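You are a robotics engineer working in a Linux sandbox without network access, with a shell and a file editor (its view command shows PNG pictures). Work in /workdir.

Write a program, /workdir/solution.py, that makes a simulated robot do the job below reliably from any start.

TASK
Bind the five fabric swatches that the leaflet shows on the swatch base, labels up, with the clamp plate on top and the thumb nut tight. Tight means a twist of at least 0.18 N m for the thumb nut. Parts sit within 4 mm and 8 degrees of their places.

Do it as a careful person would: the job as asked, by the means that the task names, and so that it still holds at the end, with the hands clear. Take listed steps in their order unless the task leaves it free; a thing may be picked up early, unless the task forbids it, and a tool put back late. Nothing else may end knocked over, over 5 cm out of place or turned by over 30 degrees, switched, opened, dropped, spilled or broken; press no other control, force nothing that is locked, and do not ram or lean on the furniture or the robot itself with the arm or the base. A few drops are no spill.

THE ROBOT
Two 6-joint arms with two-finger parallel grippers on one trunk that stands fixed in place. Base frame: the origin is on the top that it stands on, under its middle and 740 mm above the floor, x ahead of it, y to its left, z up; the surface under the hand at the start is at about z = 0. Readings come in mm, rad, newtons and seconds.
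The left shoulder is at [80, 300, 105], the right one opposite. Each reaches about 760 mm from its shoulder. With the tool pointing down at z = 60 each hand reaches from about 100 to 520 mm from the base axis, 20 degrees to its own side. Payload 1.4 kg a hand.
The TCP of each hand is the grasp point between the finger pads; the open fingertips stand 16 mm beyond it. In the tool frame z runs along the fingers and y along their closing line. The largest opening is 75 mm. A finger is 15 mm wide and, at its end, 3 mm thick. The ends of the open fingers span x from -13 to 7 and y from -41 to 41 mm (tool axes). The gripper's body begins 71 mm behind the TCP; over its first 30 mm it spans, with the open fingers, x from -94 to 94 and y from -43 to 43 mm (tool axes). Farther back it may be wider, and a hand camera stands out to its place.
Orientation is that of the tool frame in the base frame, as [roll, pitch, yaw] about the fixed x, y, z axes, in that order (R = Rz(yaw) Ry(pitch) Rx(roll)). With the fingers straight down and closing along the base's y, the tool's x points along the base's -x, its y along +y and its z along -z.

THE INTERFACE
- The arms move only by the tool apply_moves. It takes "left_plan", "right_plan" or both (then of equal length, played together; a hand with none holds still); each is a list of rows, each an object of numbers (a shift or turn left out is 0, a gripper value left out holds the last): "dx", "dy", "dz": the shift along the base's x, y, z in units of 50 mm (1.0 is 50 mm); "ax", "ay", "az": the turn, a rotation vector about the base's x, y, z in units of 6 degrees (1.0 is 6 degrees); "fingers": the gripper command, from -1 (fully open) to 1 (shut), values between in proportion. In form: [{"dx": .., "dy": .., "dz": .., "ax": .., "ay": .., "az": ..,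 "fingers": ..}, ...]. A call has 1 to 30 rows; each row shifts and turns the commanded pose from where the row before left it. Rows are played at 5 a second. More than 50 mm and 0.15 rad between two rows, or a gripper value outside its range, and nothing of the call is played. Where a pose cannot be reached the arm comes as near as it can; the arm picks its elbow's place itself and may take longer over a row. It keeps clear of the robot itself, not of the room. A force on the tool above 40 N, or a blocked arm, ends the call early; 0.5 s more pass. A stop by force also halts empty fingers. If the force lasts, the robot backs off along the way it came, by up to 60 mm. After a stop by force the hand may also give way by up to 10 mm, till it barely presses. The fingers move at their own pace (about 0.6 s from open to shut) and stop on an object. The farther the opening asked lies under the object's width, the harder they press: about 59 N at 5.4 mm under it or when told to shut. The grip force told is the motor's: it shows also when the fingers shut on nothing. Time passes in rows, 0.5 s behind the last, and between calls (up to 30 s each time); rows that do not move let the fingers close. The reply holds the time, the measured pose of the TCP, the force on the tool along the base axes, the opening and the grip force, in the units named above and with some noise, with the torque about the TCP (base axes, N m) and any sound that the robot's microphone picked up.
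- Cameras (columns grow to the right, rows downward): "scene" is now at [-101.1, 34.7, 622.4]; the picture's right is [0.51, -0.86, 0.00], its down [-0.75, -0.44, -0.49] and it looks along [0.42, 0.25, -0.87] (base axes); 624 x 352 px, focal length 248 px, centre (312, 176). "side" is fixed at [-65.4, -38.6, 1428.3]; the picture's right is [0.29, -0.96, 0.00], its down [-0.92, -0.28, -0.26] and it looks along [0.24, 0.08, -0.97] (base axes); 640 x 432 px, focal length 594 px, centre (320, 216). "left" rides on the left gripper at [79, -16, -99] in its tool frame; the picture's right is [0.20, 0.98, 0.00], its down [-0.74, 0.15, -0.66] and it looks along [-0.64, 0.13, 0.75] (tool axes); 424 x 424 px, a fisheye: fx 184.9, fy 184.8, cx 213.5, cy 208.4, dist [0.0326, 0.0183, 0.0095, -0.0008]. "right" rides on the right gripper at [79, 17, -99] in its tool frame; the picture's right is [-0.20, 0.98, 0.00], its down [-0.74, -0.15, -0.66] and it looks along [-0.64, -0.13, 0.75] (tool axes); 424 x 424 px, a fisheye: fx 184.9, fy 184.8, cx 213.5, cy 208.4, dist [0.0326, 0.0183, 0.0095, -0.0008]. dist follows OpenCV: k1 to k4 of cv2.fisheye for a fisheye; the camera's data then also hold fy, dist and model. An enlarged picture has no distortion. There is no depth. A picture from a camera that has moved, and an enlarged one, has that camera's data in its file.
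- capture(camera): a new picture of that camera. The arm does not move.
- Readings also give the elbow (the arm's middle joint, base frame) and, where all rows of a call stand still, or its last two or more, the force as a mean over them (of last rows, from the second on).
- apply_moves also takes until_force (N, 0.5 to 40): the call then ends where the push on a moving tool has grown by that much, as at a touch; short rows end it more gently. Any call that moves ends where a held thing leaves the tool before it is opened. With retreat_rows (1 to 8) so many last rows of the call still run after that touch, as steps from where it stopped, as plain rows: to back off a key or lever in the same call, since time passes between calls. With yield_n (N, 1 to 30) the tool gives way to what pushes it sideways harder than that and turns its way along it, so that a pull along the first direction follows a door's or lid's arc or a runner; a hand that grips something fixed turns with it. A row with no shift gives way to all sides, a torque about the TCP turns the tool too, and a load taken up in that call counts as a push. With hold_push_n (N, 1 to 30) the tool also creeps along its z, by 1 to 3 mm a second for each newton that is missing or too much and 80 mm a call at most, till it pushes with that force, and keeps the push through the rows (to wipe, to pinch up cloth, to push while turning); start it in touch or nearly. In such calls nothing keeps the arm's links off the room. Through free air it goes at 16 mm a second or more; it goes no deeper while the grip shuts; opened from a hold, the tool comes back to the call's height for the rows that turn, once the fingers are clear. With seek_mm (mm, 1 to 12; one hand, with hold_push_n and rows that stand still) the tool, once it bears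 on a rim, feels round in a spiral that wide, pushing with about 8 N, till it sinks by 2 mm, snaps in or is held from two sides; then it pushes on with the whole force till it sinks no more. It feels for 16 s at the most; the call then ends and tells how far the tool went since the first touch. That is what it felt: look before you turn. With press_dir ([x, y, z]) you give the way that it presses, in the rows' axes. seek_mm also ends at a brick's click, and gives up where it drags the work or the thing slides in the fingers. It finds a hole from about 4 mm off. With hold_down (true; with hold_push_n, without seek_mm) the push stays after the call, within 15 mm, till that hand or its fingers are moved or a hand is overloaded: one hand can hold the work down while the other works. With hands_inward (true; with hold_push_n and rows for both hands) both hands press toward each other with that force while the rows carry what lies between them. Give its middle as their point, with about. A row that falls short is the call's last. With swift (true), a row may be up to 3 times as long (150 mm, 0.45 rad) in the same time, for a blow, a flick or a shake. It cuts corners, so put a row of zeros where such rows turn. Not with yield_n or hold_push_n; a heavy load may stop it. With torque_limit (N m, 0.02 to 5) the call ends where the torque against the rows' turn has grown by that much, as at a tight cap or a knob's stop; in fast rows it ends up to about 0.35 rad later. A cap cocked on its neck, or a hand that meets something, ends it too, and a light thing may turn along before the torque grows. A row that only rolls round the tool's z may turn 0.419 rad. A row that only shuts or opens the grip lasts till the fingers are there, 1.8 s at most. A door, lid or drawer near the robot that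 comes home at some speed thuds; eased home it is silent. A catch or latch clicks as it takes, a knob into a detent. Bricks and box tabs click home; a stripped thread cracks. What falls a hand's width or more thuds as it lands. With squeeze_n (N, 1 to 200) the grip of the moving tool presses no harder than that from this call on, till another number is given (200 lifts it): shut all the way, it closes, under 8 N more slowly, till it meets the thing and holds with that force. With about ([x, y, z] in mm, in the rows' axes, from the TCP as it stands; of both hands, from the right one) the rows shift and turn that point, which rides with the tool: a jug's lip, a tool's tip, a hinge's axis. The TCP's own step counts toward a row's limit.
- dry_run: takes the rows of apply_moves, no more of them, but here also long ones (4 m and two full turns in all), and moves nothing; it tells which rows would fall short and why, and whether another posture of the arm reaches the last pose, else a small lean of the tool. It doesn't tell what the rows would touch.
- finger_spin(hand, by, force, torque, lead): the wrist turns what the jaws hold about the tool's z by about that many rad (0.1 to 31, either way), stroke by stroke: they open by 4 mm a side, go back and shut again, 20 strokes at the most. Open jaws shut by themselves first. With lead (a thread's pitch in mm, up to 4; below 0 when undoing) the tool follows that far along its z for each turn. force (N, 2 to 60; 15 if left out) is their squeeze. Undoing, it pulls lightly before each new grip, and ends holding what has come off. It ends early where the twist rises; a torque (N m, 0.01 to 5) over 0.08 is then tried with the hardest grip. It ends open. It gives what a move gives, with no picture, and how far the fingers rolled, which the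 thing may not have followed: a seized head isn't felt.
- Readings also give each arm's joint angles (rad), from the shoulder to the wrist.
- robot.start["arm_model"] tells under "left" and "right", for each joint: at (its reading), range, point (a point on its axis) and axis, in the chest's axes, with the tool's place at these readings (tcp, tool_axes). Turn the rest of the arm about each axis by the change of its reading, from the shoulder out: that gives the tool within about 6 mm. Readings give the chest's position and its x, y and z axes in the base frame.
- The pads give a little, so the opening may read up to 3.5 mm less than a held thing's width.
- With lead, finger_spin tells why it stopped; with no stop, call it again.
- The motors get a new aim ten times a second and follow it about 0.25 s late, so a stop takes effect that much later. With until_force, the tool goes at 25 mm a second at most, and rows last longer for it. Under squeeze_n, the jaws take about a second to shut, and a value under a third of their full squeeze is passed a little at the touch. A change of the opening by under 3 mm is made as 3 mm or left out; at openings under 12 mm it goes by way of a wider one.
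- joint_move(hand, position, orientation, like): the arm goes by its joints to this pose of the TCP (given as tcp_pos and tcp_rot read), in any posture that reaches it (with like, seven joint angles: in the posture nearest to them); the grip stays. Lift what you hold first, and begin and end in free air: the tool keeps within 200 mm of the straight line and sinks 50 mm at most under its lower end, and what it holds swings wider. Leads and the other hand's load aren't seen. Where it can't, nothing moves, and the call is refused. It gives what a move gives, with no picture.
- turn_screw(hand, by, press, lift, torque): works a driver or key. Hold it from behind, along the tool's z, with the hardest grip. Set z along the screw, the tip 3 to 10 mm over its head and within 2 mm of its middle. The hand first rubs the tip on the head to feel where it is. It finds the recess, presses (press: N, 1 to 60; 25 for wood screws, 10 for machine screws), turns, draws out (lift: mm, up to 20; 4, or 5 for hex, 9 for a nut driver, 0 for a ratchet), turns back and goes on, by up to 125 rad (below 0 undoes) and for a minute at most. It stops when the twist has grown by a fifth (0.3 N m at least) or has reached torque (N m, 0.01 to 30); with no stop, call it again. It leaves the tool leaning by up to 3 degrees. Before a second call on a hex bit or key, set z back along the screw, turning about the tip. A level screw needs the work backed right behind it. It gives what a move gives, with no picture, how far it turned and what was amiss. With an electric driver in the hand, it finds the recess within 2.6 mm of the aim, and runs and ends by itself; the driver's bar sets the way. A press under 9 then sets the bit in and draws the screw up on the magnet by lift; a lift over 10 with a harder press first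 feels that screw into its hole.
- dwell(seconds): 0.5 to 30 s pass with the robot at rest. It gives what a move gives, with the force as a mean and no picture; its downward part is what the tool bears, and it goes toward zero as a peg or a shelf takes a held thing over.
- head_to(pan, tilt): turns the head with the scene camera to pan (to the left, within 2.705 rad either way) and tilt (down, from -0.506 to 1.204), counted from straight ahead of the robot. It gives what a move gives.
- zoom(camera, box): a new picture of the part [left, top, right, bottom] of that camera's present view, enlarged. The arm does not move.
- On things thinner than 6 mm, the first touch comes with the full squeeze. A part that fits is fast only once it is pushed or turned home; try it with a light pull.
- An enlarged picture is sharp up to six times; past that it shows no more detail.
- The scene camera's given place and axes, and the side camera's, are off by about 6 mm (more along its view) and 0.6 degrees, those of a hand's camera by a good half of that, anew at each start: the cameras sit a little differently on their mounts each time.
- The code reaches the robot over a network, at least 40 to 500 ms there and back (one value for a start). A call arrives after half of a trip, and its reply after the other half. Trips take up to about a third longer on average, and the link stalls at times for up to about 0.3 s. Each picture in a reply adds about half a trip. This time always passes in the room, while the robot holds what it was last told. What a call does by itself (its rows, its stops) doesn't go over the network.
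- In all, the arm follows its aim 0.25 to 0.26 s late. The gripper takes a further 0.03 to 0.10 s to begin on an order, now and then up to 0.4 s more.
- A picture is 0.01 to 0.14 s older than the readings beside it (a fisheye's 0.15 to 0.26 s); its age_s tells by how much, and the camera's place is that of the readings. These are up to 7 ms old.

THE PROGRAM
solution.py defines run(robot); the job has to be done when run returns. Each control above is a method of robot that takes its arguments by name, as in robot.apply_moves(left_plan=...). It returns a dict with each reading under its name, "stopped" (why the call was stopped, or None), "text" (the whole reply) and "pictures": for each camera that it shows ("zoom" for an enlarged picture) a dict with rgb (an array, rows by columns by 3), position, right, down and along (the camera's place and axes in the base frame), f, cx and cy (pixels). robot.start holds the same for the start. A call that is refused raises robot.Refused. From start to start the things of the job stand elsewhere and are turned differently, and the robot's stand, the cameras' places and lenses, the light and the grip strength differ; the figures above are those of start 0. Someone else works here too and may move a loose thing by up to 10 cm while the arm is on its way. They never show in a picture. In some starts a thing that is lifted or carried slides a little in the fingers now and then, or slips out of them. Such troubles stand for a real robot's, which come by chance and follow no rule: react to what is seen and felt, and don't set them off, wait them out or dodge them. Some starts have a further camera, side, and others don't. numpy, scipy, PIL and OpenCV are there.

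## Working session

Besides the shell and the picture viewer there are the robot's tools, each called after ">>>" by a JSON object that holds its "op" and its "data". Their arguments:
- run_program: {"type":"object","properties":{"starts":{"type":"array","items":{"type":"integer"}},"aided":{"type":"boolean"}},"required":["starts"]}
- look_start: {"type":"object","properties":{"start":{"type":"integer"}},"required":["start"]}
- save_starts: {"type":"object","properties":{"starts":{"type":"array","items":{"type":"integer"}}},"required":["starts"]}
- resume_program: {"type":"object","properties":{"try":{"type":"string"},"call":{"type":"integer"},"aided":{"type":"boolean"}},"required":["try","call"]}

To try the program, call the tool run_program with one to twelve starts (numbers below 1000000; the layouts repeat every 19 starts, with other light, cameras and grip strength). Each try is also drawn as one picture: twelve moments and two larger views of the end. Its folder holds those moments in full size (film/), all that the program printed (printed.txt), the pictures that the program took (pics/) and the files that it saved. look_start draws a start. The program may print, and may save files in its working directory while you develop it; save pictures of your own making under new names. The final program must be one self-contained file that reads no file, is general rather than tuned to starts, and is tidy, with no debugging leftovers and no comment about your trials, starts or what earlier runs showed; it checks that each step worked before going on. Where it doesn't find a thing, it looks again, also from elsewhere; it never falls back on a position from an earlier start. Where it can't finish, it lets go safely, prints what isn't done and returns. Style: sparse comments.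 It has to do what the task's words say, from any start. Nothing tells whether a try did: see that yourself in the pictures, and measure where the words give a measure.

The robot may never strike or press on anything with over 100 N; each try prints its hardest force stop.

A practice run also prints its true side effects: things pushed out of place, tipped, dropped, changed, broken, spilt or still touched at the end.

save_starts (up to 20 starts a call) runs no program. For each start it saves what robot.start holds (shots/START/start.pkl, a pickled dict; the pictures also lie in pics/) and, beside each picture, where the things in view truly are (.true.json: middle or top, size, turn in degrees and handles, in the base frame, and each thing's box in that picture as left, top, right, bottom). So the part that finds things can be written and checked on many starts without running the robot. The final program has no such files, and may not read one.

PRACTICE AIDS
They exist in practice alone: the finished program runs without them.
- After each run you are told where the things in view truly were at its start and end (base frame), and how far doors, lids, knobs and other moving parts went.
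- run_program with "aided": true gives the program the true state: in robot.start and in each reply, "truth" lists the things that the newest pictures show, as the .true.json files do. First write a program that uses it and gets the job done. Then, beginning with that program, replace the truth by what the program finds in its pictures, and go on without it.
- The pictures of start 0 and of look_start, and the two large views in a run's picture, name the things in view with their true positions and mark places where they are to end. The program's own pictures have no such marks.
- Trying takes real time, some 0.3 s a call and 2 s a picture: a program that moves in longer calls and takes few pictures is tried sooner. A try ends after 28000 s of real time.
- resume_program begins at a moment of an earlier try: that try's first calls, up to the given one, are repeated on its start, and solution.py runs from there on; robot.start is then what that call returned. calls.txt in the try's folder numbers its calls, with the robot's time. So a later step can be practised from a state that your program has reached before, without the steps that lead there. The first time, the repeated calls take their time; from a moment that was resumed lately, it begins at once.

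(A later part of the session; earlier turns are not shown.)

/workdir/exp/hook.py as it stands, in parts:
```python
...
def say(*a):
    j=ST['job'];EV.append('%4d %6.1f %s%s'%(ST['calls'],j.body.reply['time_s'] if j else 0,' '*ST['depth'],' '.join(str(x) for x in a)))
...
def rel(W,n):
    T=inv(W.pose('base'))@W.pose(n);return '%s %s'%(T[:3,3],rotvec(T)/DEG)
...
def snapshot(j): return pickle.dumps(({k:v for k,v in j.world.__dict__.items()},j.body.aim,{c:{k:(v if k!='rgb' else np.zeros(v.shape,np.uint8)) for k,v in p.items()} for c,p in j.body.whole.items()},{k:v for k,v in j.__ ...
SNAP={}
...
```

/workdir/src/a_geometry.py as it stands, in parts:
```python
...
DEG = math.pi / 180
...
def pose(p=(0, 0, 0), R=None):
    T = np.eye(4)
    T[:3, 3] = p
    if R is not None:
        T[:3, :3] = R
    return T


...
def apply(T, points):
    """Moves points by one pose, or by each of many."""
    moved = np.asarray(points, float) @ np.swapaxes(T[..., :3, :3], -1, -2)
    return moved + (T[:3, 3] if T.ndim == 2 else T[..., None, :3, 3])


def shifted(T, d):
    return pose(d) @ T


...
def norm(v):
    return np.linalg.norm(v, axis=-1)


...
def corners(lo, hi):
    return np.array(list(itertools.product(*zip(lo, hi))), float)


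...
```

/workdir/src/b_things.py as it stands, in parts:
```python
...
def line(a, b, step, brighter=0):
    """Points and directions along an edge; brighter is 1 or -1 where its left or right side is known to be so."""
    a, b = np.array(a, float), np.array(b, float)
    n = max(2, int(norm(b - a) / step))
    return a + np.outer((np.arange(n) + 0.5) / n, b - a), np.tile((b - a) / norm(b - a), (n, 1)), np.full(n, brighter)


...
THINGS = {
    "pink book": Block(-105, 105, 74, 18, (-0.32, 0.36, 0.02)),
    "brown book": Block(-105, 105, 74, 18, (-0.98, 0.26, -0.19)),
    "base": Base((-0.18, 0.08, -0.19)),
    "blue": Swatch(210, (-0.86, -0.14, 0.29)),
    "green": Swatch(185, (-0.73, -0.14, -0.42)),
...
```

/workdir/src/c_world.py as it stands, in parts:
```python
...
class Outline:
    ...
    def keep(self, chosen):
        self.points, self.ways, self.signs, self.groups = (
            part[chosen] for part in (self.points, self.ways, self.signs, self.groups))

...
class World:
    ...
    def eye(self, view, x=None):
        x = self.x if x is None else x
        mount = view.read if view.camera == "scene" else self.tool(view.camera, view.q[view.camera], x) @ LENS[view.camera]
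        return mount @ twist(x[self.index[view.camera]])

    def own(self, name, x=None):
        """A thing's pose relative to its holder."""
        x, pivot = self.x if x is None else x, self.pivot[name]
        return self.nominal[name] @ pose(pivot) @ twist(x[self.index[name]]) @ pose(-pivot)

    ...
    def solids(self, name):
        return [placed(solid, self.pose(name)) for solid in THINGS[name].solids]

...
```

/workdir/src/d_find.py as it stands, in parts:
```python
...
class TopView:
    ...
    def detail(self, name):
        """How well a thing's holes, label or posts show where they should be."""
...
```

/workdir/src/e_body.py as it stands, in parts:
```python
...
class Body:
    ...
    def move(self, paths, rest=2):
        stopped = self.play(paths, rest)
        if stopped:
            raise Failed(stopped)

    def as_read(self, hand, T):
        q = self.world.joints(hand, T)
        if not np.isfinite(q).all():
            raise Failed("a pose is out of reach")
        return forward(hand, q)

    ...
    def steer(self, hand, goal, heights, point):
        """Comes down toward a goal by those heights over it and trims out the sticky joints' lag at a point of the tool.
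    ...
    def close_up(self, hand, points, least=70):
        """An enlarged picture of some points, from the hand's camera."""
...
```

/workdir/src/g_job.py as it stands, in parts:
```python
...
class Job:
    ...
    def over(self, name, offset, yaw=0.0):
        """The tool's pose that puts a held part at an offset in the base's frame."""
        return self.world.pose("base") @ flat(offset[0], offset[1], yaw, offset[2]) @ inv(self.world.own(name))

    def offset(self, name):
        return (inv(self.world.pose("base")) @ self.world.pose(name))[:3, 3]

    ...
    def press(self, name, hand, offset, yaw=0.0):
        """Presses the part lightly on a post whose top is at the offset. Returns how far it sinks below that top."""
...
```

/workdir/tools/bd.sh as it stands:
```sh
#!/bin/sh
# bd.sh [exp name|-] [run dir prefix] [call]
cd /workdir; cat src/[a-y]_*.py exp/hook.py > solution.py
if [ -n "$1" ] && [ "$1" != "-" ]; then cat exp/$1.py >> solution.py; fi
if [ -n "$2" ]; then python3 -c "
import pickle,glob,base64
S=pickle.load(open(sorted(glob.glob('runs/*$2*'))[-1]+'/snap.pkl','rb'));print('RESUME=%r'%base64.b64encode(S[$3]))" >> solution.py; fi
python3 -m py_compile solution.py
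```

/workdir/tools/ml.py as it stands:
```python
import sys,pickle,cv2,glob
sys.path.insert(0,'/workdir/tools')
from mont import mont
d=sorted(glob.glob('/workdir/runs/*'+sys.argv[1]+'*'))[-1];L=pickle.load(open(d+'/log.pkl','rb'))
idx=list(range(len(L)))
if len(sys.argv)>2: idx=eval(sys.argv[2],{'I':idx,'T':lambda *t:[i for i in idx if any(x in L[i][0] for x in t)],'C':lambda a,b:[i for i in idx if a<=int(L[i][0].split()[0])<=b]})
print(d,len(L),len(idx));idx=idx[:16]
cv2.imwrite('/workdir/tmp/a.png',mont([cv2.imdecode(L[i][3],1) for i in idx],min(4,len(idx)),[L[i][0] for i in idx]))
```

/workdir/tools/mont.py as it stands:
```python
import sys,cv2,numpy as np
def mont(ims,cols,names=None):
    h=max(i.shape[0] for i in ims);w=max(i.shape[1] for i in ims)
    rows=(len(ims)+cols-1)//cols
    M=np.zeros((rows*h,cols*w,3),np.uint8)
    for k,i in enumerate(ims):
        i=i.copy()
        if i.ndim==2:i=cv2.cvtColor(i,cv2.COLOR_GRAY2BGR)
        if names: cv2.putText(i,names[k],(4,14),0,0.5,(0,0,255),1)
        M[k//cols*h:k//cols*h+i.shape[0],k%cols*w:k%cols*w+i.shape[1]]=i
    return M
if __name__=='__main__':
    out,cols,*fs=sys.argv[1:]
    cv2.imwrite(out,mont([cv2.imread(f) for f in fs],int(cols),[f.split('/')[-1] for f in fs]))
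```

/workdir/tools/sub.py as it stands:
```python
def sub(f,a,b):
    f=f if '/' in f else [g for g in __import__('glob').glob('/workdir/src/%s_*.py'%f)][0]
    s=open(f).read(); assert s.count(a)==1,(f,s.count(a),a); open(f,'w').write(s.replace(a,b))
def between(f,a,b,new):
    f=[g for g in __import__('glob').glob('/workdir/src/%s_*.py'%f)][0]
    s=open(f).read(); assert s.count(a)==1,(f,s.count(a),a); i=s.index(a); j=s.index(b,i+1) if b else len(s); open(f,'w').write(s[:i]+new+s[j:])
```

>>> {"op": "run_program", "data": {"starts": [38,39,40,41,42,43]}}

```text
start 38: the program ran to its end; ended at 1148 s after 739 calls; force stops 0; side effects: none; picture: runs/020_start38/film.png
truly, at the start (base frame, mm): swatch base middle [400.0, 224.0, 44.0], turned -89.0 degrees; blue swatch middle [400.0, -116.0, 5.0], turned -95.0 degrees; green swatch middle [366.0, 333.0, 5.0], turned 92.0 degrees; orange swatch middle [348.0, 511.0, 5.0], turned -89.0 degrees; brown swatch middle [304.0, 94.0, 5.0], turned 64.0 degrees; cream swatch middle [372.0, 436.0, 5.0], turned 86.0 degrees; clamp plate middle [200.0, -188.0, 5.0], turned -13.0 degrees; thumb nut middle [90.0, 135.0, 7.0], turned 74.0 degrees; pink catalogue middle [404.0, -355.0, 9.0], turned -93.0 degrees; leaflet middle [650.0, 277.0, 133.0], turned -90.0 degrees; purple swatch middle [354.0, -20.0, 5.0], turned 90.0 degrees; grey swatch middle [354.0, 600.0, 5.0], turned 90.0 degrees
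truly, at the end (base frame, mm): swatch base middle [340.0, 212.0, 44.0], turned -97.0 degrees; blue swatch middle [348.0, 212.0, 23.0], turned -97.0 degrees; green swatch middle [360.0, 210.0, 33.0], turned -97.0 degrees; orange swatch middle [372.0, 209.0, 43.0], turned -97.0 degrees; brown swatch middle [385.0, 207.0, 53.0], turned -97.0 degrees; cream swatch middle [397.0, 206.0, 63.0], turned -97.0 degrees; clamp plate middle [417.0, 203.0, 73.0], turned 83.0 degrees; thumb nut middle [432.0, 201.0, 85.0], turned 150.0 degrees; grey swatch middle [354.0, 600.0, 5.0], turned 90.0 degrees; pink catalogue middle [404.0, -355.0, 9.0], turned -93.0 degrees; brown catalogue middle [414.0, 755.0, 9.0], turned -86.0 degrees
Trying again: the orange part does not go onto the second post.
Trying again: the brown part does not go onto the second post.
Trying again: the plate part does not go onto the second post.
Done: the swatches are bound and the nut is tight.
END 7 calls 739 pecks 22 real 1118

start 39: the program ran to its end; ended at 14 s after 13 calls; force stops 0; side effects: none; picture: runs/020_start39/film.png
truly, at the start (base frame, mm): swatch base middle [392.0, 166.0, 44.0], turned -98.0 degrees; blue swatch middle [330.0, -156.0, 5.0], turned -91.0 degrees; green swatch middle [345.0, 281.0, 5.0], turned 85.0 degrees; orange swatch middle [322.0, 467.0, 5.0], turned -84.0 degrees; brown swatch middle [311.0, 39.0, 5.0], turned 75.0 degrees; cream swatch middle [334.0, 368.0, 5.0], turned -94.0 degrees; clamp plate middle [363.0, -270.0, 5.0], turned 83.0 degrees; thumb nut middle [217.0, -285.0, 7.0], turned -3.0 degrees; pink catalogue middle [404.0, -405.0, 9.0], turned -93.0 degrees; purple swatch middle [354.0, -70.0, 5.0], turned 90.0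 degrees; grey swatch middle [354.0, 550.0, 5.0], turned 90.0 degrees; leaflet middle [665.0, 166.0, 133.0], turned -91.0 degrees; brown catalogue middle [414.0, 705.0, 9.0], turned -86.0 degrees
truly, at the end (base frame, mm): swatch base middle [392.0, 166.0, 44.0], turned -98.0 degrees; blue swatch middle [330.0, -156.0, 5.0], turned -91.0 degrees; green swatch middle [345.0, 281.0, 5.0], turned 85.0 degrees; orange swatch middle [322.0, 467.0, 5.0], turned -84.0 degrees; brown swatch middle [311.0, 39.0, 5.0], turned 75.0 degrees; cream swatch middle [334.0, 368.0, 5.0], turned -94.0 degrees; clamp plate middle [363.0, -270.0, 5.0], turned 83.0 degrees; thumb nut middle [217.0, -285.0, 7.0], turned -3.0 degrees; grey swatch middle [354.0, 550.0, 5.0], turned 90.0 degrees; pink catalogue middle [404.0, -405.0, 9.0], turned -93.0 degrees; brown catalogue middle [414.0, 705.0, 9.0], turned -86.0 degrees
 in <genexpr>
    any(self.confirm(name, self.poses(name, *candidate)) for candidate in self.candidates(name))
        ~~~~~~~~~~~~^^^^^^^^^^^^^^^^^^^^^^^^^^^^^^^^^^^^
  File "solution.py", line 959, in confirm
    merit = self.detail(name) + 100 * sum(verdict.values()) if "book" not in name else 0
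            ~~~~~~~~~~~^^^^^^
  File "solution.py", line 945, in detail
    outline = Outline(view, name, thing.edges(local, 0.6)[len(Block.edges(thing, local, 0.6)):])
  File "solution.py", line 481, in __init__
    self.points, self.ways, self.signs = (np.concatenate(part) for part in zip(*edges))
    ^^^^^^^^^^^^^^^^^^^^^^^^^^^^^^^^^^
ValueError: not enough values to unpack (expected 3, got 0)

END 0 calls 13 pecks 0 real 30

start 40: the program ran to its end; ended at 13 s after 13 calls; force stops 0; side effects: none; picture: runs/020_start40/film.png
truly, at the start (base frame, mm): swatch base middle [360.0, 34.0, 44.0], turned -93.0 degrees; blue swatch middle [389.0, -299.0, 5.0], turned -93.0 degrees; green swatch middle [275.0, 149.0, 5.0], turned -91.0 degrees; orange swatch middle [405.0, 357.0, 5.0], turned -95.0 degrees; brown swatch middle [363.0, -74.0, 5.0], turned -83.0 degrees; cream swatch middle [279.0, 253.0, 5.0], turned -86.0 degrees; clamp plate middle [104.0, -116.0, 5.0], turned 144.0 degrees; thumb nut middle [166.0, -332.0, 7.0], turned -179.0 degrees; purple swatch middle [354.0, -170.0, 5.0], turned 90.0 degrees; grey swatch middle [354.0, 450.0, 5.0], turned 90.0 degrees; pink catalogue middle [404.0, -505.0, 9.0], turned -93.0 degrees; brown catalogue middle [414.0, 605.0, 9.0], turned -86.0 degrees; leaflet middle [634.0, -22.0, 133.0], turned -81.0 degrees
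truly, at the end (base frame, mm): swatch base middle [360.0, 34.0, 44.0], turned -93.0 degrees; blue swatch middle [389.0, -299.0, 5.0], turned -93.0 degrees; green swatch middle [275.0, 149.0, 5.0], turned -91.0 degrees; orange swatch middle [405.0, 357.0, 5.0], turned -95.0 degrees; brown swatch middle [363.0, -74.0, 5.0], turned -83.0 degrees; cream swatch middle [279.0, 253.0, 5.0], turned -86.0 degrees; clamp plate middle [104.0, -116.0, 5.0], turned 144.0 degrees; thumb nut middle [166.0, -332.0, 7.0], turned -179.0 degrees; grey swatch middle [354.0, 450.0, 5.0], turned 90.0 degrees; pink catalogue middle [404.0, -505.0, 9.0], turned -93.0 degrees; brown catalogue middle [414.0, 605.0, 9.0], turned -86.0 degrees
 in <genexpr>
    any(self.confirm(name, self.poses(name, *candidate)) for candidate in self.candidates(name))
        ~~~~~~~~~~~~^^^^^^^^^^^^^^^^^^^^^^^^^^^^^^^^^^^^
  File "solution.py", line 959, in confirm
    merit = self.detail(name) + 100 * sum(verdict.values()) if "book" not in name else 0
            ~~~~~~~~~~~^^^^^^
  File "solution.py", line 945, in detail
    outline = Outline(view, name, thing.edges(local, 0.6)[len(Block.edges(thing, local, 0.6)):])
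  File "solution.py", line 481, in __init__
    self.points, self.ways, self.signs = (np.concatenate(part) for part in zip(*edges))
    ^^^^^^^^^^^^^^^^^^^^^^^^^^^^^^^^^^
ValueError: not enough values to unpack (expected 3, got 0)

END 0 calls 13 pecks 0 real 36

start 41: the program ran to its end; ended at 13 s after 13 calls; force stops 0; side effects: none; picture: runs/020_start41/film.png
truly, at the start (base frame, mm): swatch base middle [399.0, 81.0, 44.0], turned -84.0 degrees; blue swatch middle [343.0, -194.0, 5.0], turned -91.0 degrees; green swatch middle [239.0, 209.0, 5.0], turned -74.0 degrees; orange swatch middle [387.0, 424.0, 5.0], turned -92.0 degrees; brown swatch middle [459.0, 200.0, 5.0], turned -101.0 degrees; cream swatch middle [385.0, 326.0, 5.0], turned -84.0 degrees; clamp plate middle [207.0, -334.0, 5.0], turned -70.0 degrees; thumb nut middle [494.0, -174.0, 7.0], turned -40.0 degrees; pink catalogue middle [404.0, -455.0, 9.0], turned -93.0 degrees; purple swatch middle [354.0, -120.0, 5.0], turned 90.0 degrees; grey swatch middle [354.0, 500.0, 5.0], turned 90.0 degrees; leaflet middle [656.0, 140.0, 133.0], turned -92.0 degrees; brown catalogue middle [414.0, 655.0, 9.0], turned -86.0 degrees
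truly, at the end (base frame, mm): swatch base middle [399.0, 81.0, 44.0], turned -84.0 degrees; blue swatch middle [343.0, -194.0, 5.0], turned -91.0 degrees; green swatch middle [239.0, 209.0, 5.0], turned -74.0 degrees; orange swatch middle [387.0, 424.0, 5.0], turned -92.0 degrees; brown swatch middle [459.0, 200.0, 5.0], turned -101.0 degrees; cream swatch middle [385.0, 326.0, 5.0], turned -84.0 degrees; clamp plate middle [207.0, -334.0, 5.0], turned -70.0 degrees; thumb nut middle [494.0, -174.0, 7.0], turned -40.0 degrees; grey swatch middle [354.0, 500.0, 5.0], turned 90.0 degrees; pink catalogue middle [404.0, -455.0, 9.0], turned -93.0 degrees; brown catalogue middle [414.0, 655.0, 9.0], turned -86.0 degrees
 in <genexpr>
    any(self.confirm(name, self.poses(name, *candidate)) for candidate in self.candidates(name))
        ~~~~~~~~~~~~^^^^^^^^^^^^^^^^^^^^^^^^^^^^^^^^^^^^
  File "solution.py", line 959, in confirm
    merit = self.detail(name) + 100 * sum(verdict.values()) if "book" not in name else 0
            ~~~~~~~~~~~^^^^^^
  File "solution.py", line 945, in detail
    outline = Outline(view, name, thing.edges(local, 0.6)[len(Block.edges(thing, local, 0.6)):])
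  File "solution.py", line 481, in __init__
    self.points, self.ways, self.signs = (np.concatenate(part) for part in zip(*edges))
    ^^^^^^^^^^^^^^^^^^^^^^^^^^^^^^^^^^
ValueError: not enough values to unpack (expected 3, got 0)

END 0 calls 13 pecks 0 real 30

start 42: the program ran to its end; ended at 14 s after 13 calls; force stops 0; side effects: none; picture: runs/020_start42/film.png
truly, at the start (base frame, mm): swatch base middle [265.0, 152.0, 44.0], turned -94.0 degrees; blue swatch middle [179.0, -141.0, 5.0], turned 14.0 degrees; green swatch middle [469.0, 316.0, 5.0], turned -170.0 degrees; orange swatch middle [372.0, 509.0, 5.0], turned -80.0 degrees; brown swatch middle [461.0, 126.0, 5.0], turned 168.0 degrees; cream swatch middle [306.0, 394.0, 5.0], turned -121.0 degrees; clamp plate middle [488.0, -99.0, 5.0], turned -15.0 degrees; thumb nut middle [218.0, 53.0, 7.0], turned 169.0 degrees; pink catalogue middle [404.0, -355.0, 9.0], turned -93.0 degrees; leaflet middle [650.0, 160.0, 133.0], turned -93.0 degrees; purple swatch middle [354.0, -20.0, 5.0], turned 90.0 degrees; grey swatch middle [354.0, 600.0, 5.0], turned 90.0 degrees
truly, at the end (base frame, mm): swatch base middle [265.0, 152.0, 44.0], turned -94.0 degrees; blue swatch middle [179.0, -141.0, 5.0], turned 14.0 degrees; green swatch middle [469.0, 316.0, 5.0], turned -170.0 degrees; orange swatch middle [372.0, 509.0, 5.0], turned -80.0 degrees; brown swatch middle [461.0, 126.0, 5.0], turned 168.0 degrees; cream swatch middle [306.0, 394.0, 5.0], turned -121.0 degrees; clamp plate middle [488.0, -99.0, 5.0], turned -15.0 degrees; thumb nut middle [218.0, 53.0, 7.0], turned 169.0 degrees; grey swatch middle [354.0, 600.0, 5.0], turned 90.0 degrees; pink catalogue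 middle [404.0, -355.0, 9.0], turned -93.0 degrees; brown catalogue middle [414.0, 755.0, 9.0], turned -86.0 degrees
 in <genexpr>
    any(self.confirm(name, self.poses(name, *candidate)) for candidate in self.candidates(name))
        ~~~~~~~~~~~~^^^^^^^^^^^^^^^^^^^^^^^^^^^^^^^^^^^^
  File "solution.py", line 959, in confirm
    merit = self.detail(name) + 100 * sum(verdict.values()) if "book" not in name else 0
            ~~~~~~~~~~~^^^^^^
  File "solution.py", line 945, in detail
    outline = Outline(view, name, thing.edges(local, 0.6)[len(Block.edges(thing, local, 0.6)):])
  File "solution.py", line 481, in __init__
    self.points, self.ways, self.signs = (np.concatenate(part) for part in zip(*edges))
    ^^^^^^^^^^^^^^^^^^^^^^^^^^^^^^^^^^
ValueError: not enough values to unpack (expected 3, got 0)

END 0 calls 13 pecks 0 real 36

start 43: the program ran to its end; ended at 12 s after 13 calls; force stops 0; side effects: none; picture: runs/020_start43/film.png
truly, at the start (base frame, mm): swatch base middle [301.0, 189.0, 44.0], turned -89.0 degrees; blue swatch middle [420.0, -140.0, 5.0], turned -78.0 degrees; green swatch middle [364.0, 339.0, 5.0], turned 84.0 degrees; orange swatch middle [392.0, 505.0, 5.0], turned -80.0 degrees; brown swatch middle [103.0, 59.0, 5.0], turned 171.0 degrees; cream swatch middle [354.0, 420.0, 5.0], turned -90.0 degrees; clamp plate middle [241.0, -265.0, 5.0], turned 154.0 degrees; thumb nut middle [198.0, -178.0, 7.0], turned -86.0 degrees; pink catalogue middle [404.0, -355.0, 9.0], turned -93.0 degrees; leaflet middle [620.0, 222.0, 133.0], turned -99.0 degrees; purple swatch middle [354.0, -20.0, 5.0], turned 90.0 degrees; grey swatch middle [354.0, 600.0, 5.0], turned 90.0 degrees
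truly, at the end (base frame, mm): swatch base middle [301.0, 189.0, 44.0], turned -89.0 degrees; blue swatch middle [420.0, -140.0, 5.0], turned -78.0 degrees; green swatch middle [364.0, 339.0, 5.0], turned 84.0 degrees; orange swatch middle [392.0, 505.0, 5.0], turned -80.0 degrees; brown swatch middle [103.0, 59.0, 5.0], turned 171.0 degrees; cream swatch middle [354.0, 420.0, 5.0], turned -90.0 degrees; clamp plate middle [241.0, -265.0, 5.0], turned 154.0 degrees; thumb nut middle [198.0, -178.0, 7.0], turned -86.0 degrees; grey swatch middle [354.0, 600.0, 5.0], turned 90.0 degrees; pink catalogue middle [404.0, -355.0, 9.0], turned -93.0 degrees; brown catalogue middle [414.0, 755.0, 9.0], turned -86.0 degrees
 in <genexpr>
    any(self.confirm(name, self.poses(name, *candidate)) for candidate in self.candidates(name))
        ~~~~~~~~~~~~^^^^^^^^^^^^^^^^^^^^^^^^^^^^^^^^^^^^
  File "solution.py", line 959, in confirm
    merit = self.detail(name) + 100 * sum(verdict.values()) if "book" not in name else 0
            ~~~~~~~~~~~^^^^^^
  File "solution.py", line 945, in detail
    outline = Outline(view, name, thing.edges(local, 0.6)[len(Block.edges(thing, local, 0.6)):])
  File "solution.py", line 481, in __init__
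    self.points, self.ways, self.signs = (np.concatenate(part) for part in zip(*edges))
    ^^^^^^^^^^^^^^^^^^^^^^^^^^^^^^^^^^
ValueError: not enough values to unpack (expected 3, got 0)

END 0 calls 13 pecks 0 real 27
```

```bash
cd /workdir; python3 - <<'EOF'
import sys; sys.path.insert(0,'tools')
from sub import *
sub('d','''merit = self.detail(name) + 100 * sum(verdict.values()) if "book" not in name else 0''','''merit = self.detail(name) + 100 * sum(verdict.values()) if THINGS[name].solids[1:] or name != "nut" and "book" not in name else 0''')
sub('d','''merit = self.detail(name) + 100 * sum(verdict.values()) if THINGS[name].solids[1:] or name != "nut" and "book" not in name else 0''','''merit = self.detail(name) + 100 * sum(verdict.values()) if isinstance(THINGS[name], (Swatch, Plate, Base)) else 0''')
EOF
grep -v "study\|route\|== step\|fingers\|sight" runs/020_start38/events.txt | cut -c1-150 | awk '{$2="";print}' | head -150
```

```text
5  search
13  shift_base
18  inspect ['base'] True
26  round [ 0.61 -0.88 -2.06] F [-0.9, 0.2, 2.2] trim [ 1.58 -1.15 -0.83]
31  take blue right (170.0,0.0,17.0|-0.0)
38  inspect ['blue'] True
43  round [ 0.25 0.18 -0.34] F [0.3, 0.2, 3.4] trim [-0.33 1.7 -1.17]
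45  put_down blue right (199.1,-31.3,0.0|-148.9)
47  doubt ['plate']
54  take blue left (17.3,-0.0,17.8|-0.0)
60  inspect ['blue'] True
65  round [-0.55 -0.33 -0.23] F [-2.0, 1.4, 2.0] trim [ 2.79 2.14 -2.85]
71  inspect ['base', 'blue'] True [ -7.85 -46.92 97.35] [-0.3 -0.35 0.04]
87  peck [0. 0.] at [0.52 0.01] sunk 6.5 now [ 0.23 0.15 80.48] Fz 1.5
87  lower blue left
92  down [-0.56 -0.4 16.7 ] [-0.02 -0.06 -0.18] F [0.1, 0.1, 5.3]
95  inspect ['base', 'blue'] True [-0.34 -0.3 17.91] [ 0.01 -0. -0.23]
95  take green left (15.0,0.0,17.0|180.0)
100  inspect ['green'] True
105  round [-0.44 -0.42 -0.44] F [0.5, -0.4, 2.5] trim [ 1.62 2.83 -1.24]
107  put_down green left (188.4,-37.8,0.0|-148.9)
116  take green left (17.3,-0.0,17.8|-0.0)
121  inspect ['green'] True
126  round [-0.46 -0.52 -0.42] F [0.4, -0.3, 1.9] trim [ 1.94 2.62 -3.18]
132  inspect ['base', 'green'] True [ -9.19 -46.37 97.7 ] [-0. -0.07 -0.18]
147  peck [0. 0.] at [ 0.19 -0.53] sunk 5.2 now [ 0.24 -0.74 81.81] Fz 1.4
147  lower green left
151  down [ 0.63 -0.73 27.49] [-0.12 -0.09 -0.11] F [4.9, -2.1, 9.0]
154  inspect ['base', 'green'] True [-0.34 0.03 28. ] [ 0. 0. -0.35]
154  take orange left (17.3,-0.0,17.8|-0.0)
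159  inspect ['orange'] True
164  round [ 0.23 -0.2 -0.57] F [-1.5, -0.7, 1.5] trim [ 0.85 4.85 -2.57]
170  inspect ['base', 'orange'] True [-11.42 -42.56 99.4 ] [-0.04 0.09 -1.18]
178  peck [ 0.25 -0.25] at [0.41 0.09] sunk 7.4 now [ 0.55 0.26 79.64] Fz 2.1
178  lower orange left
194  FAIL the orange part does not go onto the second post
194  recover
196  put_down orange left (397.8,322.3,0.0|164.8)
205  take orange left (17.3,-0.0,17.8|-0.0)
210  inspect ['orange'] True
215  round [0.31 0.4 0.38] F [-0.4, -0.2, 3.9] trim [-0.41 -0.83 1.96]
221  inspect ['base', 'orange'] True [-10.37 -48.55 93.24] [0.64 0.12 0.17]
241  peck [0.25 0. ] at [0.42 0.24] sunk 6.4 now [ 0.41 0.23 80.59] Fz 1.8
241  lower orange left
245  down [ 0.53 -0.06 38.18] [ 0.35 0.16 -0.34] F [-1.0, -0.6, 2.3]
248  inspect ['base', 'orange'] True [ 0.29 -0.3 37.91] [ 0.01 0.01 -0.6 ]
248  take brown left (15.0,0.0,17.0|180.0)
253  inspect ['brown'] True
258  round [ 0.12 -0.37 0.24] F [1.1, 1.5, 4.3] trim [-1.28 -0.82 1.75]
260  put_down brown left (248.9,101.5,0.0|-132.3)
269  take brown left (17.3,-0.0,17.8|-0.0)
274  inspect ['brown'] True
279  round [0.24 1.32 0.05] F [0.0, 0.6, 7.1] trim [-0.58 -0.13 2.24]
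285  inspect ['base', 'brown'] True [-12.33 -49.21 95.15] [0.08 0.33 0.17]
293  peck [0.5 0. ] at [ 1. -0.67] sunk 7.7 now [ 1.14 -1.03 79.3 ] Fz 1.1
293  lower brown left
309  FAIL the brown part does not go onto the second post
309  recover
311  put_down brown left (448.3,315.1,0.0|162.8)
320  take brown left (17.3,-0.0,17.8|-0.0)
326  inspect ['brown'] True
331  round [-1.17 -0.48 -1.02] F [-0.2, -0.6, 2.6] trim [ 3.54 0.97 -2.46]
337  inspect ['base', 'brown'] True [ -6.81 -44.93 100.76] [ 0.63 -0.13 -0.35]
348  peck [ 0.75 -0.5 ] at [ 1.48 -0.55] sunk 0.6 now [ 1.53 -0.25 86.38] Fz 12.0
354  peck [ 0. -0.5] at [-0.17 -0.39] sunk 0.6 now [-0.02 -0.56 86.35] Fz 13.5
360  peck [1. 1.] at [1.56 0.62] sunk 0.6 now [ 2.07 0.48 86.44] Fz 12.6
366  peck [ 0.75 -2. ] at [ 1.34 -2.19] sunk 0.6 now [ 1.98 -1.98 86.41] Fz 11.5
372  peck [-0.25 1.25] at [0.01 1.1 ] sunk 0.9 now [ 0.44 1. 86.1 ] Fz 14.1
386  peck [-0.5 -1.75] at [-0.61 -1.75] sunk 0.6 now [-0.5 -2.24 86.41] Fz 11.5
392  peck [ 3. -0.75] at [ 2.79 -0.85] sunk 0.3 now [ 3.07 -0.8 86.69] Fz 10.5
397  inspect ['base', 'brown'] True [ -6.77 -48.82 103.11] [0.08 0.12 0.18]
413  peck [ 0.75 -0.5 ] at [ 0.94 -0.85] sunk 5.6 now [ 0.22 -0.83 81.44] Fz 2.1
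413  lower brown left
418  down [ 0.1 -1.17 47.74] [ 0.46 -0.03 -0.02] F [3.0, -0.9, 10.0]
421  inspect ['base', 'brown'] True [-0.34 -0.47 48.03] [ 0.01 -0.01 -0.21]
421  take cream left (15.0,0.0,17.0|180.0)
426  inspect ['cream'] True
431  round [-0.18 0.64 -0.37] F [0.4, 0.0, 2.2] trim [ 1.3 0.07 -3.93]
433  put_down cream left (344.3,408.5,0.0|-70.2)
442  take cream left (17.3,-0.0,17.8|-0.0)
447  inspect ['cream'] True
452  round [-0.48 0.13 -0.5 ] F [0.4, -0.3, 3.2] trim [ 0.8 1.82 -3.29]
458  inspect ['base', 'cream'] True [ -7.94 -49.39 100.75] [ 0.09 -0.1 0.58]
466  peck [ 0.5 -0.75] at [ 0.41 -0.57] sunk 6.2 now [ 0.44 -0.27 80.75] Fz 1.0
466  lower cream left
472  down [ 0.77 0.55 58.04] [ 0.48 -0.02 -0.19] F [2.7, -0.7, 7.2]
475  inspect ['base', 'cream'] True [-0.27 -0.17 58.06] [ 0. 0.01 -0.3 ]
475  take plate left (19.5,-0.0,17.8|-0.0)
480  inspect ['plate'] True
485  round [-0.28 0.59 -0.3 ] F [0.2, 0.4, 2.5] trim [-0.01 -1.48 -3.71]
491  inspect ['base', 'plate'] True [ -9. -47.78 95.82] [ 0.7 -0.47 -0.81]
499  peck [ 0.5 -0.5] at [-0.3 -0.24] sunk 6.7 now [-0.66 -0.19 80.31] Fz 2.5
499  lower plate left
515  FAIL the plate part does not go onto the second post
515  recover
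517  put_down plate left (470.8,315.0,0.0|147.2)
526  take plate left (17.3,-0.0,17.8|-0.0)
532  inspect ['plate'] True
537  round [-0.7 0.2 -0.58] F [0.2, 0.4, 2.9] trim [ 3.84 -0.58 -0.42]
543  inspect ['base', 'plate'] True [ -7.36 -48.27 93.99] [ 0.06 -1.11 -0.39]
551  peck [ 0. -0.25] at [ 0.21 -0.12] sunk 2.3 now [ 0.75 -0.18 84.71] Fz 14.8
558  peck [-1. -0.75] at [-0.94 -0.98] sunk 2.0 now [-0.97 -0.7 84.99] Fz 13.7
565  peck [-0.75 1. ] at [-0.27 1.44] sunk 6.3 now [-0.09 1.77 80.71] Fz 2.9
565  lower plate left
569  down [-0.08 2.11 67.25] [ 0.3 -0.76 0.07] F [-0.6, 1.1, 3.2]
572  inspect ['base', 'plate'] True [-0.23 0.67 67.92] [ 0.01 0. -0.2 ]
572  take nut left (0.0,0.0,18.0|180.0)
577  inspect ['nut'] True
582  round [-0.21 -1. -0.42] F [0.7, 0.0, 2.6] trim [ 1.55 -3.44 0.24]
588  inspect ['base', 'nut'] True [27.42 1.85 99.34] [ 0.74 -0.17 0.27]
595  peck [0. 4.] at [-0.37 3.93] sunk 0.6 now [-0.23 3.93 86.41] Fz 13.1
601  peck [0. 0.] at [0.62 0.19] sunk 0.5 now [ 0.91 0.79 86.45] Fz 12.3
607  peck [-0.75 -0.25] at [-0.58 0.09] sunk 0.7 now [-0.26 0.02 86.34] Fz 11.7
614  peck [ 0. -1.5] at [ 0.2 -1.58] sunk 3.7 now [ 0.61 -1.47 83.26] Fz 9.1
614  start_nut left
617  turn 12 -224 Tz 0.09 w 24.2 z 82.9
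621  inspect ['base', 'nut'] True [ 0.17 0.07 84.52] [-0.02 0.01 -0. ]
627  turn 120 -116 Tz 0.09 w 24.2 z 84.5
631  inspect ['base', 'nut'] True [ 0.1 0.06 84.17] [-0.03 0. -0. ]
637  turn 120 -116 Tz 0.1 w 24.2 z 84.2
641  inspect ['base', 'nut'] True [ 0.11 0.12 83.59] [-0.03 -0. -0. ]
647  turn 120 -116 Tz 0.07 w 24.4 z 83.6
651  inspect ['base', 'nut'] True [ 0.1 0.15 82.73] [-0.02 0. -0. ]
657  turn 120 -116 Tz 0.04 w 24.7 z 82.7
661  inspect ['base', 'nut'] True [ 0.08 0.09 82.13] [-0.02 -0.01 -0. ]
667  turn 120 -116 Tz 0.08 w 24.7 z 82.1
671  inspect ['base', 'nut'] True [ 0.13 0.11 81.42] [-0. 0.02 -0. ]
677  turn 120 -116 Tz 0.11 w 24.4 z 81.4
681  inspect ['base', 'nut'] True [ 0.16 0.09 80.83] [-0.01 0. 0. ]
687  turn 120 -116 Tz 0.1 w 24.1 z 80.8
688  shift_base
693  inspect ['base'] True
701  round [-0.28 0.21 -0.33] F [0.4, 0.5, 2.0] trim [ 4.13 -1.46 -4. ]
710  inspect ['base', 'nut'] True [ 0.2 0.09 78.82] [-0.03 0.01 -0. ]
719  turn 120 -116 Tz 0.08 w 24.2 z 78.8
723  inspect ['base', 'nut'] True [-0.05 -0.02 78.45] [-0. -0.01 -0. ]
728  STOP stopped in row 12 (left hand): the torque grew by the amount asked; the commanded pose is now the measured one
728  turn 120 69 Tz -0.2 w 24.5 z 78.4
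729  turn 69 59 Tz 0.34 w 24.5 z 78.4
730  turn 59 55 Tz 0.36 w 24.5 z 78.4
731  turn 55 51 Tz 0.41 w 24.5 z 78.4
732  turn 51 47 Tz 0.46 w 24.5 z 78.4
735  inspect ['base', 'nut'] True [ 0.01 -0.09 78.76] [-0.01 0.02 -0. ]
735  recover
738  recover
```

```bash
cd /workdir; cat > exp/w1.py <<'EOF'

def lower(j,name,hand):
    b=j.body;top=76;o0=j.offset(name)*(1,1,0)
    for d in [(0,0,0),(2,0,0),(-2,0,0),(0,2,0),(0,-2,0),(0,0,3),(0,0,-3),(0,2,-3.8),(0,-2,3.8),(2.5,0,4),(-2.5,1,-4),(1,0,0),(-1,0,0)]:
        spot=o0+(d[0],d[1],top);yaw=d[2]*DEG
        b.line(hand,j.over(name,o0+(0,0,top+5)),3,1)
        b.line(hand,j.over(name,spot+(0,0,4),yaw),3,1)
        s=j.press(name,hand,spot,yaw);out='%s sunk %.1f %s F %s'%(d,s,rel(j.world,name),b.reply[hand+'_contact_force'])
        for size in (2,3,4):
            if s>4: break
            path=[j.over(name,spot+(size*math.sin(k*math.pi/3.5)*math.cos(.37*k),size*math.sin(k*math.pi/3.5)*math.sin(.37*k),-5),yaw+1.2*size*DEG*math.sin(k*math.pi/14)) for k in range(1,29)]
            b.move({hand:[shifted(b.as_read(hand,T),b.trim) for T in path]})
            s=j.press(name,hand,spot,yaw);out+=' | rub %d: %.1f'%(size,s)
        say(out)
    raise SystemExit
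Job.lower=lower
EOF
tools/bd.sh w1 020_start38 154
```

```text
(no output)
```

>>> {"op": "resume_program", "data": {"try": "020_start38", "call": 154}}

```text
start 38: the program ran to its end; ended at 653 s after 182 calls; force stops 0; side effects: sw clay is still touched; picture: runs/021_start38/film.png
truly, at the start (base frame, mm): swatch base middle [400.0, 224.0, 44.0], turned -89.0 degrees; blue swatch middle [400.0, -116.0, 5.0], turned -95.0 degrees; green swatch middle [366.0, 333.0, 5.0], turned 92.0 degrees; orange swatch middle [348.0, 511.0, 5.0], turned -89.0 degrees; brown swatch middle [304.0, 94.0, 5.0], turned 64.0 degrees; cream swatch middle [372.0, 436.0, 5.0], turned 86.0 degrees; clamp plate middle [200.0, -188.0, 5.0], turned -13.0 degrees; thumb nut middle [90.0, 135.0, 7.0], turned 74.0 degrees; pink catalogue middle [404.0, -355.0, 9.0], turned -93.0 degrees; leaflet middle [650.0, 277.0, 133.0], turned -90.0 degrees; purple swatch middle [354.0, -20.0, 5.0], turned 90.0 degrees; grey swatch middle [354.0, 600.0, 5.0], turned 90.0 degrees
truly, at the end (base frame, mm): swatch base middle [340.0, 212.0, 44.0], turned -97.0 degrees; blue swatch middle [349.0, 212.0, 23.0], turned -97.0 degrees; green swatch middle [361.0, 210.0, 33.0], turned -97.0 degrees; orange swatch middle [374.0, 211.0, 82.0], turned -98.0 degrees; brown swatch middle [304.0, 94.0, 5.0], turned 64.0 degrees; cream swatch middle [372.0, 436.0, 5.0], turned 86.0 degrees; clamp plate middle [200.0, -188.0, 5.0], turned -13.0 degrees; thumb nut middle [90.0, 135.0, 7.0], turned 74.0 degrees; leaflet middle [650.0, 277.0, 133.0], turned -90.0 degrees; purple swatch middle [354.0, -20.0, 5.0], turned 90.0 degrees; pink catalogue middle [404.0, -355.0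, 9.0], turned -93.0 degrees; grey swatch middle [354.0, 600.0, 5.0], turned 90.0 degrees
END 2 calls 336 pecks 5 real 436
```

```bash
cd /workdir; tail -16 $(ls -d runs/*|tail -1)/events.txt | cut -c1-200
```

```text
 205  289.8 peck [-1.    0.25] at [-1.    0.37] sunk 1.4 now [-1.22  0.35 85.6 ] Fz 11.9
 215  300.2 peck [-0.75 -1.75] at [-0.76 -1.62] sunk 0.8 now [-0.36 -1.97 86.21] Fz 10.8
 222  308.1 peck [0.5 1.5] at [-0.01  1.68] sunk 6.5 now [-0.1   2.14 80.47] Fz 2.2
 231  335.1 (0, 0, 0) sunk 0.4 [ 0.23  2.28 75.61] [-0.2   0.02 -0.86] F [2.6, 0.3, 11.9] | rub 2: 0.6 | rub 3: 0.6 | rub 4: 0.5
 237  348.5 (2, 0, 0) sunk 0.5 [ 1.48  0.99 75.52] [-0.26  0.02 -0.91] F [3.3, -0.2, 11.2] | rub 2: 6.4
 246  376.2 (-2, 0, 0) sunk 0.5 [-0.17  1.5  75.5 ] [-0.28 -0.33 -0.91] F [1.3, -1.1, 13.0] | rub 2: 0.4 | rub 3: 0.6 | rub 4: 0.7
 255  403.8 (0, 2, 0) sunk 0.5 [-0.38  2.5  75.5 ] [-0.09  0.01 -1.06] F [3.4, -0.5, 11.6] | rub 2: 0.8 | rub 3: 0.6 | rub 4: 0.6
 264  431.4 (0, -2, 0) sunk 0.7 [-0.62 -0.28 75.26] [ 0.17 -0.41 -0.83] F [2.5, -2.4, 14.0] | rub 2: 0.8 | rub 3: 0.5 | rub 4: 0.6
 273  459.1 (0, 0, 3) sunk 0.7 [-0.56  0.7  75.29] [ 0.22 -0.27  2.09] F [2.5, -1.1, 12.7] | rub 2: 0.8 | rub 3: 0.8 | rub 4: 0.9
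 282  486.9 (0, 0, -3) sunk 0.4 [-0.68 -0.18 75.59] [ 0.19 -0.37 -3.13] F [3.4, -1.8, 13.1] | rub 2: 0.5 | rub 3: 0.5 | rub 4: 0.6
 291  514.6 (0, 2, -3.8) sunk 0.5 [-1.    0.26 75.5 ] [-0.04 -0.36 -3.66] F [2.1, -1.1, 12.7] | rub 2: 0.3 | rub 3: 0.7 | rub 4: 0.8
 300  542.5 (0, -2, 3.8) sunk 0.8 [-1.03 -0.18 75.22] [ 0.57 -0.43  2.88] F [2.8, -0.5, 11.8] | rub 2: 0.7 | rub 3: 0.8 | rub 4: 0.8
 309  570.4 (2.5, 0, 4) sunk 0.8 [-1.25 -0.51 75.17] [ 0.35 -0.31  3.04] F [-2.8, 0.5, 9.4] | rub 2: 0.9 | rub 3: 0.8 | rub 4: 0.8
 318  598.1 (-2.5, 1, -4) sunk 0.7 [-1.32 -0.31 75.35] [-0.03 -0.85 -4.41] F [3.6, -1.7, 12.2] | rub 2: 1.0 | rub 3: 0.9 | rub 4: 0.8
 327  625.6 (1, 0, 0) sunk 0.6 [-1.67 -0.84 75.41] [ 0.44 -0.56 -1.17] F [3.1, -2.9, 11.1] | rub 2: 0.6 | rub 3: 0.9 | rub 4: 1.0
 336  653.1 (-1, 0, 0) sunk 0.8 [-1.6  -0.65 75.19] [ 0.25 -0.94 -0.96] F [2.7, -1.5, 12.4] | rub 2: 0.9 | rub 3: 0.8 | rub 4: 1.0
```

```bash
cd /workdir; cat > exp/w2.py <<'EOF'

def lower(j,name,hand):
    b=j.body;top=76;W=j.world;o=j.offset(name)*(1,1,0);hole=W.own(name)[:3,3]
    SNAP[ST['calls']]=zlib.compress(snapshot(j));say('== snap')
    def centre(o,z,amp):
        o=o.copy();out=''
        for ax in (0,1):
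            e=[]
            for s in (1,-1):
                b.line(hand,j.over(name,o+s*amp*np.eye(3)[ax]+(0,0,z)),2,1);e.append(j.offset(name)[ax]);out+=' %.1f(%.0f,%.0f)'%(e[-1],*b.reply[hand+'_contact_force'][:2])
            o[ax]=np.mean(e)
        say('centre z',z,'amp',amp,out,'->',o);return o
    for rep,amp in enumerate((4,5,5,6,4,5)):
        o=centre(o+np.r_[np.random.uniform(-1,1,2),0],80,amp)
        for yaw in np.array([0,2,-2,4,-4])*DEG:
            goal=j.over(name,o+(0,0,top),yaw)
            for a in range(3):
                e=b.steer(hand,goal,(7,5.5,4,2.5),hole)
                if norm(e[:2])<.4: break
                b.trim+=.7*e*(1,1,0)
            if rep<2 and yaw==0: keep(W,[b.close_up(hand,apply(W.pose(name),corners((-10,-10,10),(40,10,10))),50)],[name],'tip')
            s=j.press(name,hand,o+(0,0,top),yaw);say('  yaw %.0f'%(yaw/DEG),'e',e[:2],'sunk %.1f'%s,rel(W,name))
            if s>4: break
        if s>4 and rep<3:
            b.line(hand,j.over(name,o+(0,0,60)),3,1);centre(o,60,amp)
        b.line(hand,j.over(name,o+(0,0,80)),3,1)
    raise SystemExit
Job.lower=lower
EOF
tools/bd.sh w2 020_start38 154
```

```text
(no output)
```

>>> {"op": "resume_program", "data": {"try": "020_start38", "call": 154}}

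```text
start 38: the program ran to its end; ended at 477 s after 213 calls; force stops 0; side effects: sw clay is still touched; picture: runs/022_start38/film.png
truly, at the start (base frame, mm): swatch base middle [400.0, 224.0, 44.0], turned -89.0 degrees; blue swatch middle [400.0, -116.0, 5.0], turned -95.0 degrees; green swatch middle [366.0, 333.0, 5.0], turned 92.0 degrees; orange swatch middle [348.0, 511.0, 5.0], turned -89.0 degrees; brown swatch middle [304.0, 94.0, 5.0], turned 64.0 degrees; cream swatch middle [372.0, 436.0, 5.0], turned 86.0 degrees; clamp plate middle [200.0, -188.0, 5.0], turned -13.0 degrees; thumb nut middle [90.0, 135.0, 7.0], turned 74.0 degrees; pink catalogue middle [404.0, -355.0, 9.0], turned -93.0 degrees; leaflet middle [650.0, 277.0, 133.0], turned -90.0 degrees; purple swatch middle [354.0, -20.0, 5.0], turned 90.0 degrees; grey swatch middle [354.0, 600.0, 5.0], turned 90.0 degrees
truly, at the end (base frame, mm): swatch base middle [339.0, 212.0, 44.0], turned -97.0 degrees; blue swatch middle [347.0, 212.0, 23.0], turned -97.0 degrees; green swatch middle [359.0, 210.0, 33.0], turned -97.0 degrees; orange swatch middle [372.0, 209.0, 81.0], turned -97.0 degrees; brown swatch middle [304.0, 94.0, 5.0], turned 64.0 degrees; cream swatch middle [372.0, 436.0, 5.0], turned 86.0 degrees; clamp plate middle [200.0, -188.0, 5.0], turned -13.0 degrees; thumb nut middle [90.0, 135.0, 7.0], turned 74.0 degrees; leaflet middle [650.0, 277.0, 133.0], turned -90.0 degrees; purple swatch middle [354.0, -20.0, 5.0], turned 90.0 degrees; pink catalogue middle [404.0, -355.0, 9.0], turned -93.0 degrees; grey swatch middle [354.0, 600.0, 5.0], turned 90.0 degrees
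END 2 calls 367 pecks 1 real 236
```

```bash
cd /workdir; d=$(ls -d runs/*|tail -1); tail -n +9 $d/events.txt | cut -c1-160; python3 tools/ml.py $(basename $d) 'T("insp","tip")[-3:]'
```

```text
 168  252.2  study left ora pur bro cre | lost brown book
 170  254.1  inspect ['base', 'orange'] True [-11.03 -42.42  99.16] [ 0.22 -0.03 -0.81]
 182  267.2 peck [ 0.25 -0.25] at [ 0.78 -0.08] sunk 6.4 now [ 0.6  -0.15 80.63] Fz 2.4
 182  267.2 == snap
 186  273.6 centre z 80 amp 4  1.5(8,-2) -0.5(-8,2) 2.9(6,-1) -1.5(7,-4) -> [0.51 0.71 0.  ]
 196  282.3   yaw 0 e [0.03 0.09] sunk 0.4 [-0.54  0.68 75.55] [-0.13  0.18 -0.51]
 202  288.9   yaw 2 e [0.17 0.25] sunk 6.6 [ 0.9   0.79 69.39] [-0.02 -0.3   0.95]
 207  296.7 centre z 60 amp 4  1.2(7,-3) -0.6(-10,2) 2.5(4,0) -1.3(6,-2) -> [0.32 0.64 0.  ]
 212  305.9 centre z 80 amp 5  1.5(8,-1) -0.6(-9,3) 3.4(8,-1) -1.6(7,-3) -> [0.46 0.93 0.  ]
 227  319.3   yaw 0 e [ 0.39 -0.24] sunk 6.6 [ 0.81  0.69 69.39] [-0.1  -0.33 -0.41]
 232  327.6 centre z 60 amp 5  1.2(8,-2) -0.5(-9,3) 2.9(7,-0) -1.2(1,-2) -> [0.36 0.86 0.  ]
 237  336.8 centre z 80 amp 5  1.4(8,-1) -0.9(-9,2) 3.1(7,-1) -1.4(4,-1) -> [0.29 0.83 0.  ]
 251  349.9   yaw 0 e [0.51 0.21] sunk 6.2 [-0.46  0.99 69.82] [-0.04 -0.22 -0.48]
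 256  358.3 centre z 60 amp 5  1.2(9,-2) -0.4(-9,3) 2.8(8,-1) -1.5(0,-2) -> [0.38 0.68 0.  ]
 261  368.1 centre z 80 amp 6  1.4(8,-1) -1.0(-10,2) 2.7(7,-0) -1.9(8,-3) -> [0.19 0.39 0.  ]
 274  380.0   yaw 0 e [-0.49  0.22] sunk 0.4 [ 0.53  0.02 75.58] [-0.03 -0.06 -0.53]
 279  385.4   yaw 2 e [ 0.31 -0.05] sunk 0.8 [ 0.22 -0.48 75.22] [-0.11  0.11  1.26]
 288  394.1   yaw -2 e [-0.21 -0.02] sunk 0.2 [ 0.79  0.45 75.78] [-0.14  0.25 -2.23]
 294  400.8   yaw 4 e [0.2  0.21] sunk 6.0 [-0.4  -0.29 69.99] [-0.49 -0.    2.95]
 299  408.8 centre z 80 amp 4  1.4(8,-2) -0.8(-9,2) 2.8(6,-1) -1.5(5,-3) -> [0.28 0.64 0.  ]
 312  420.4   yaw 0 e [0.1  0.45] sunk 5.1 [ 0.54  0.3  70.9 ] [-0.27 -0.32 -0.37]
 317  429.0 centre z 80 amp 5  1.3(8,-1) -1.1(-9,2) 2.5(8,-1) -1.9(8,-5) -> [0.06 0.33 0.  ]
 326  437.6   yaw 0 e [ 0.01 -0.05] sunk 0.7 [ 0.95  0.5  75.29] [-0.25 -0.04 -0.49]
 339  449.7   yaw 2 e [-0.3  -0.03] sunk 0.5 [-0.59  0.46 75.52] [-0.17  0.11  1.1 ]
 352  462.0   yaw -2 e [-0.13  0.48] sunk 0.2 [-0.1  -0.55 75.78] [-0.28 -0.08 -2.09]
 366  475.4   yaw 4 e [ 0.02 -0.26] sunk 6.5 [ 0.   -0.13 69.48] [-0.33 -0.35  3.02]
/workdir/runs/022_start38 6 3
```

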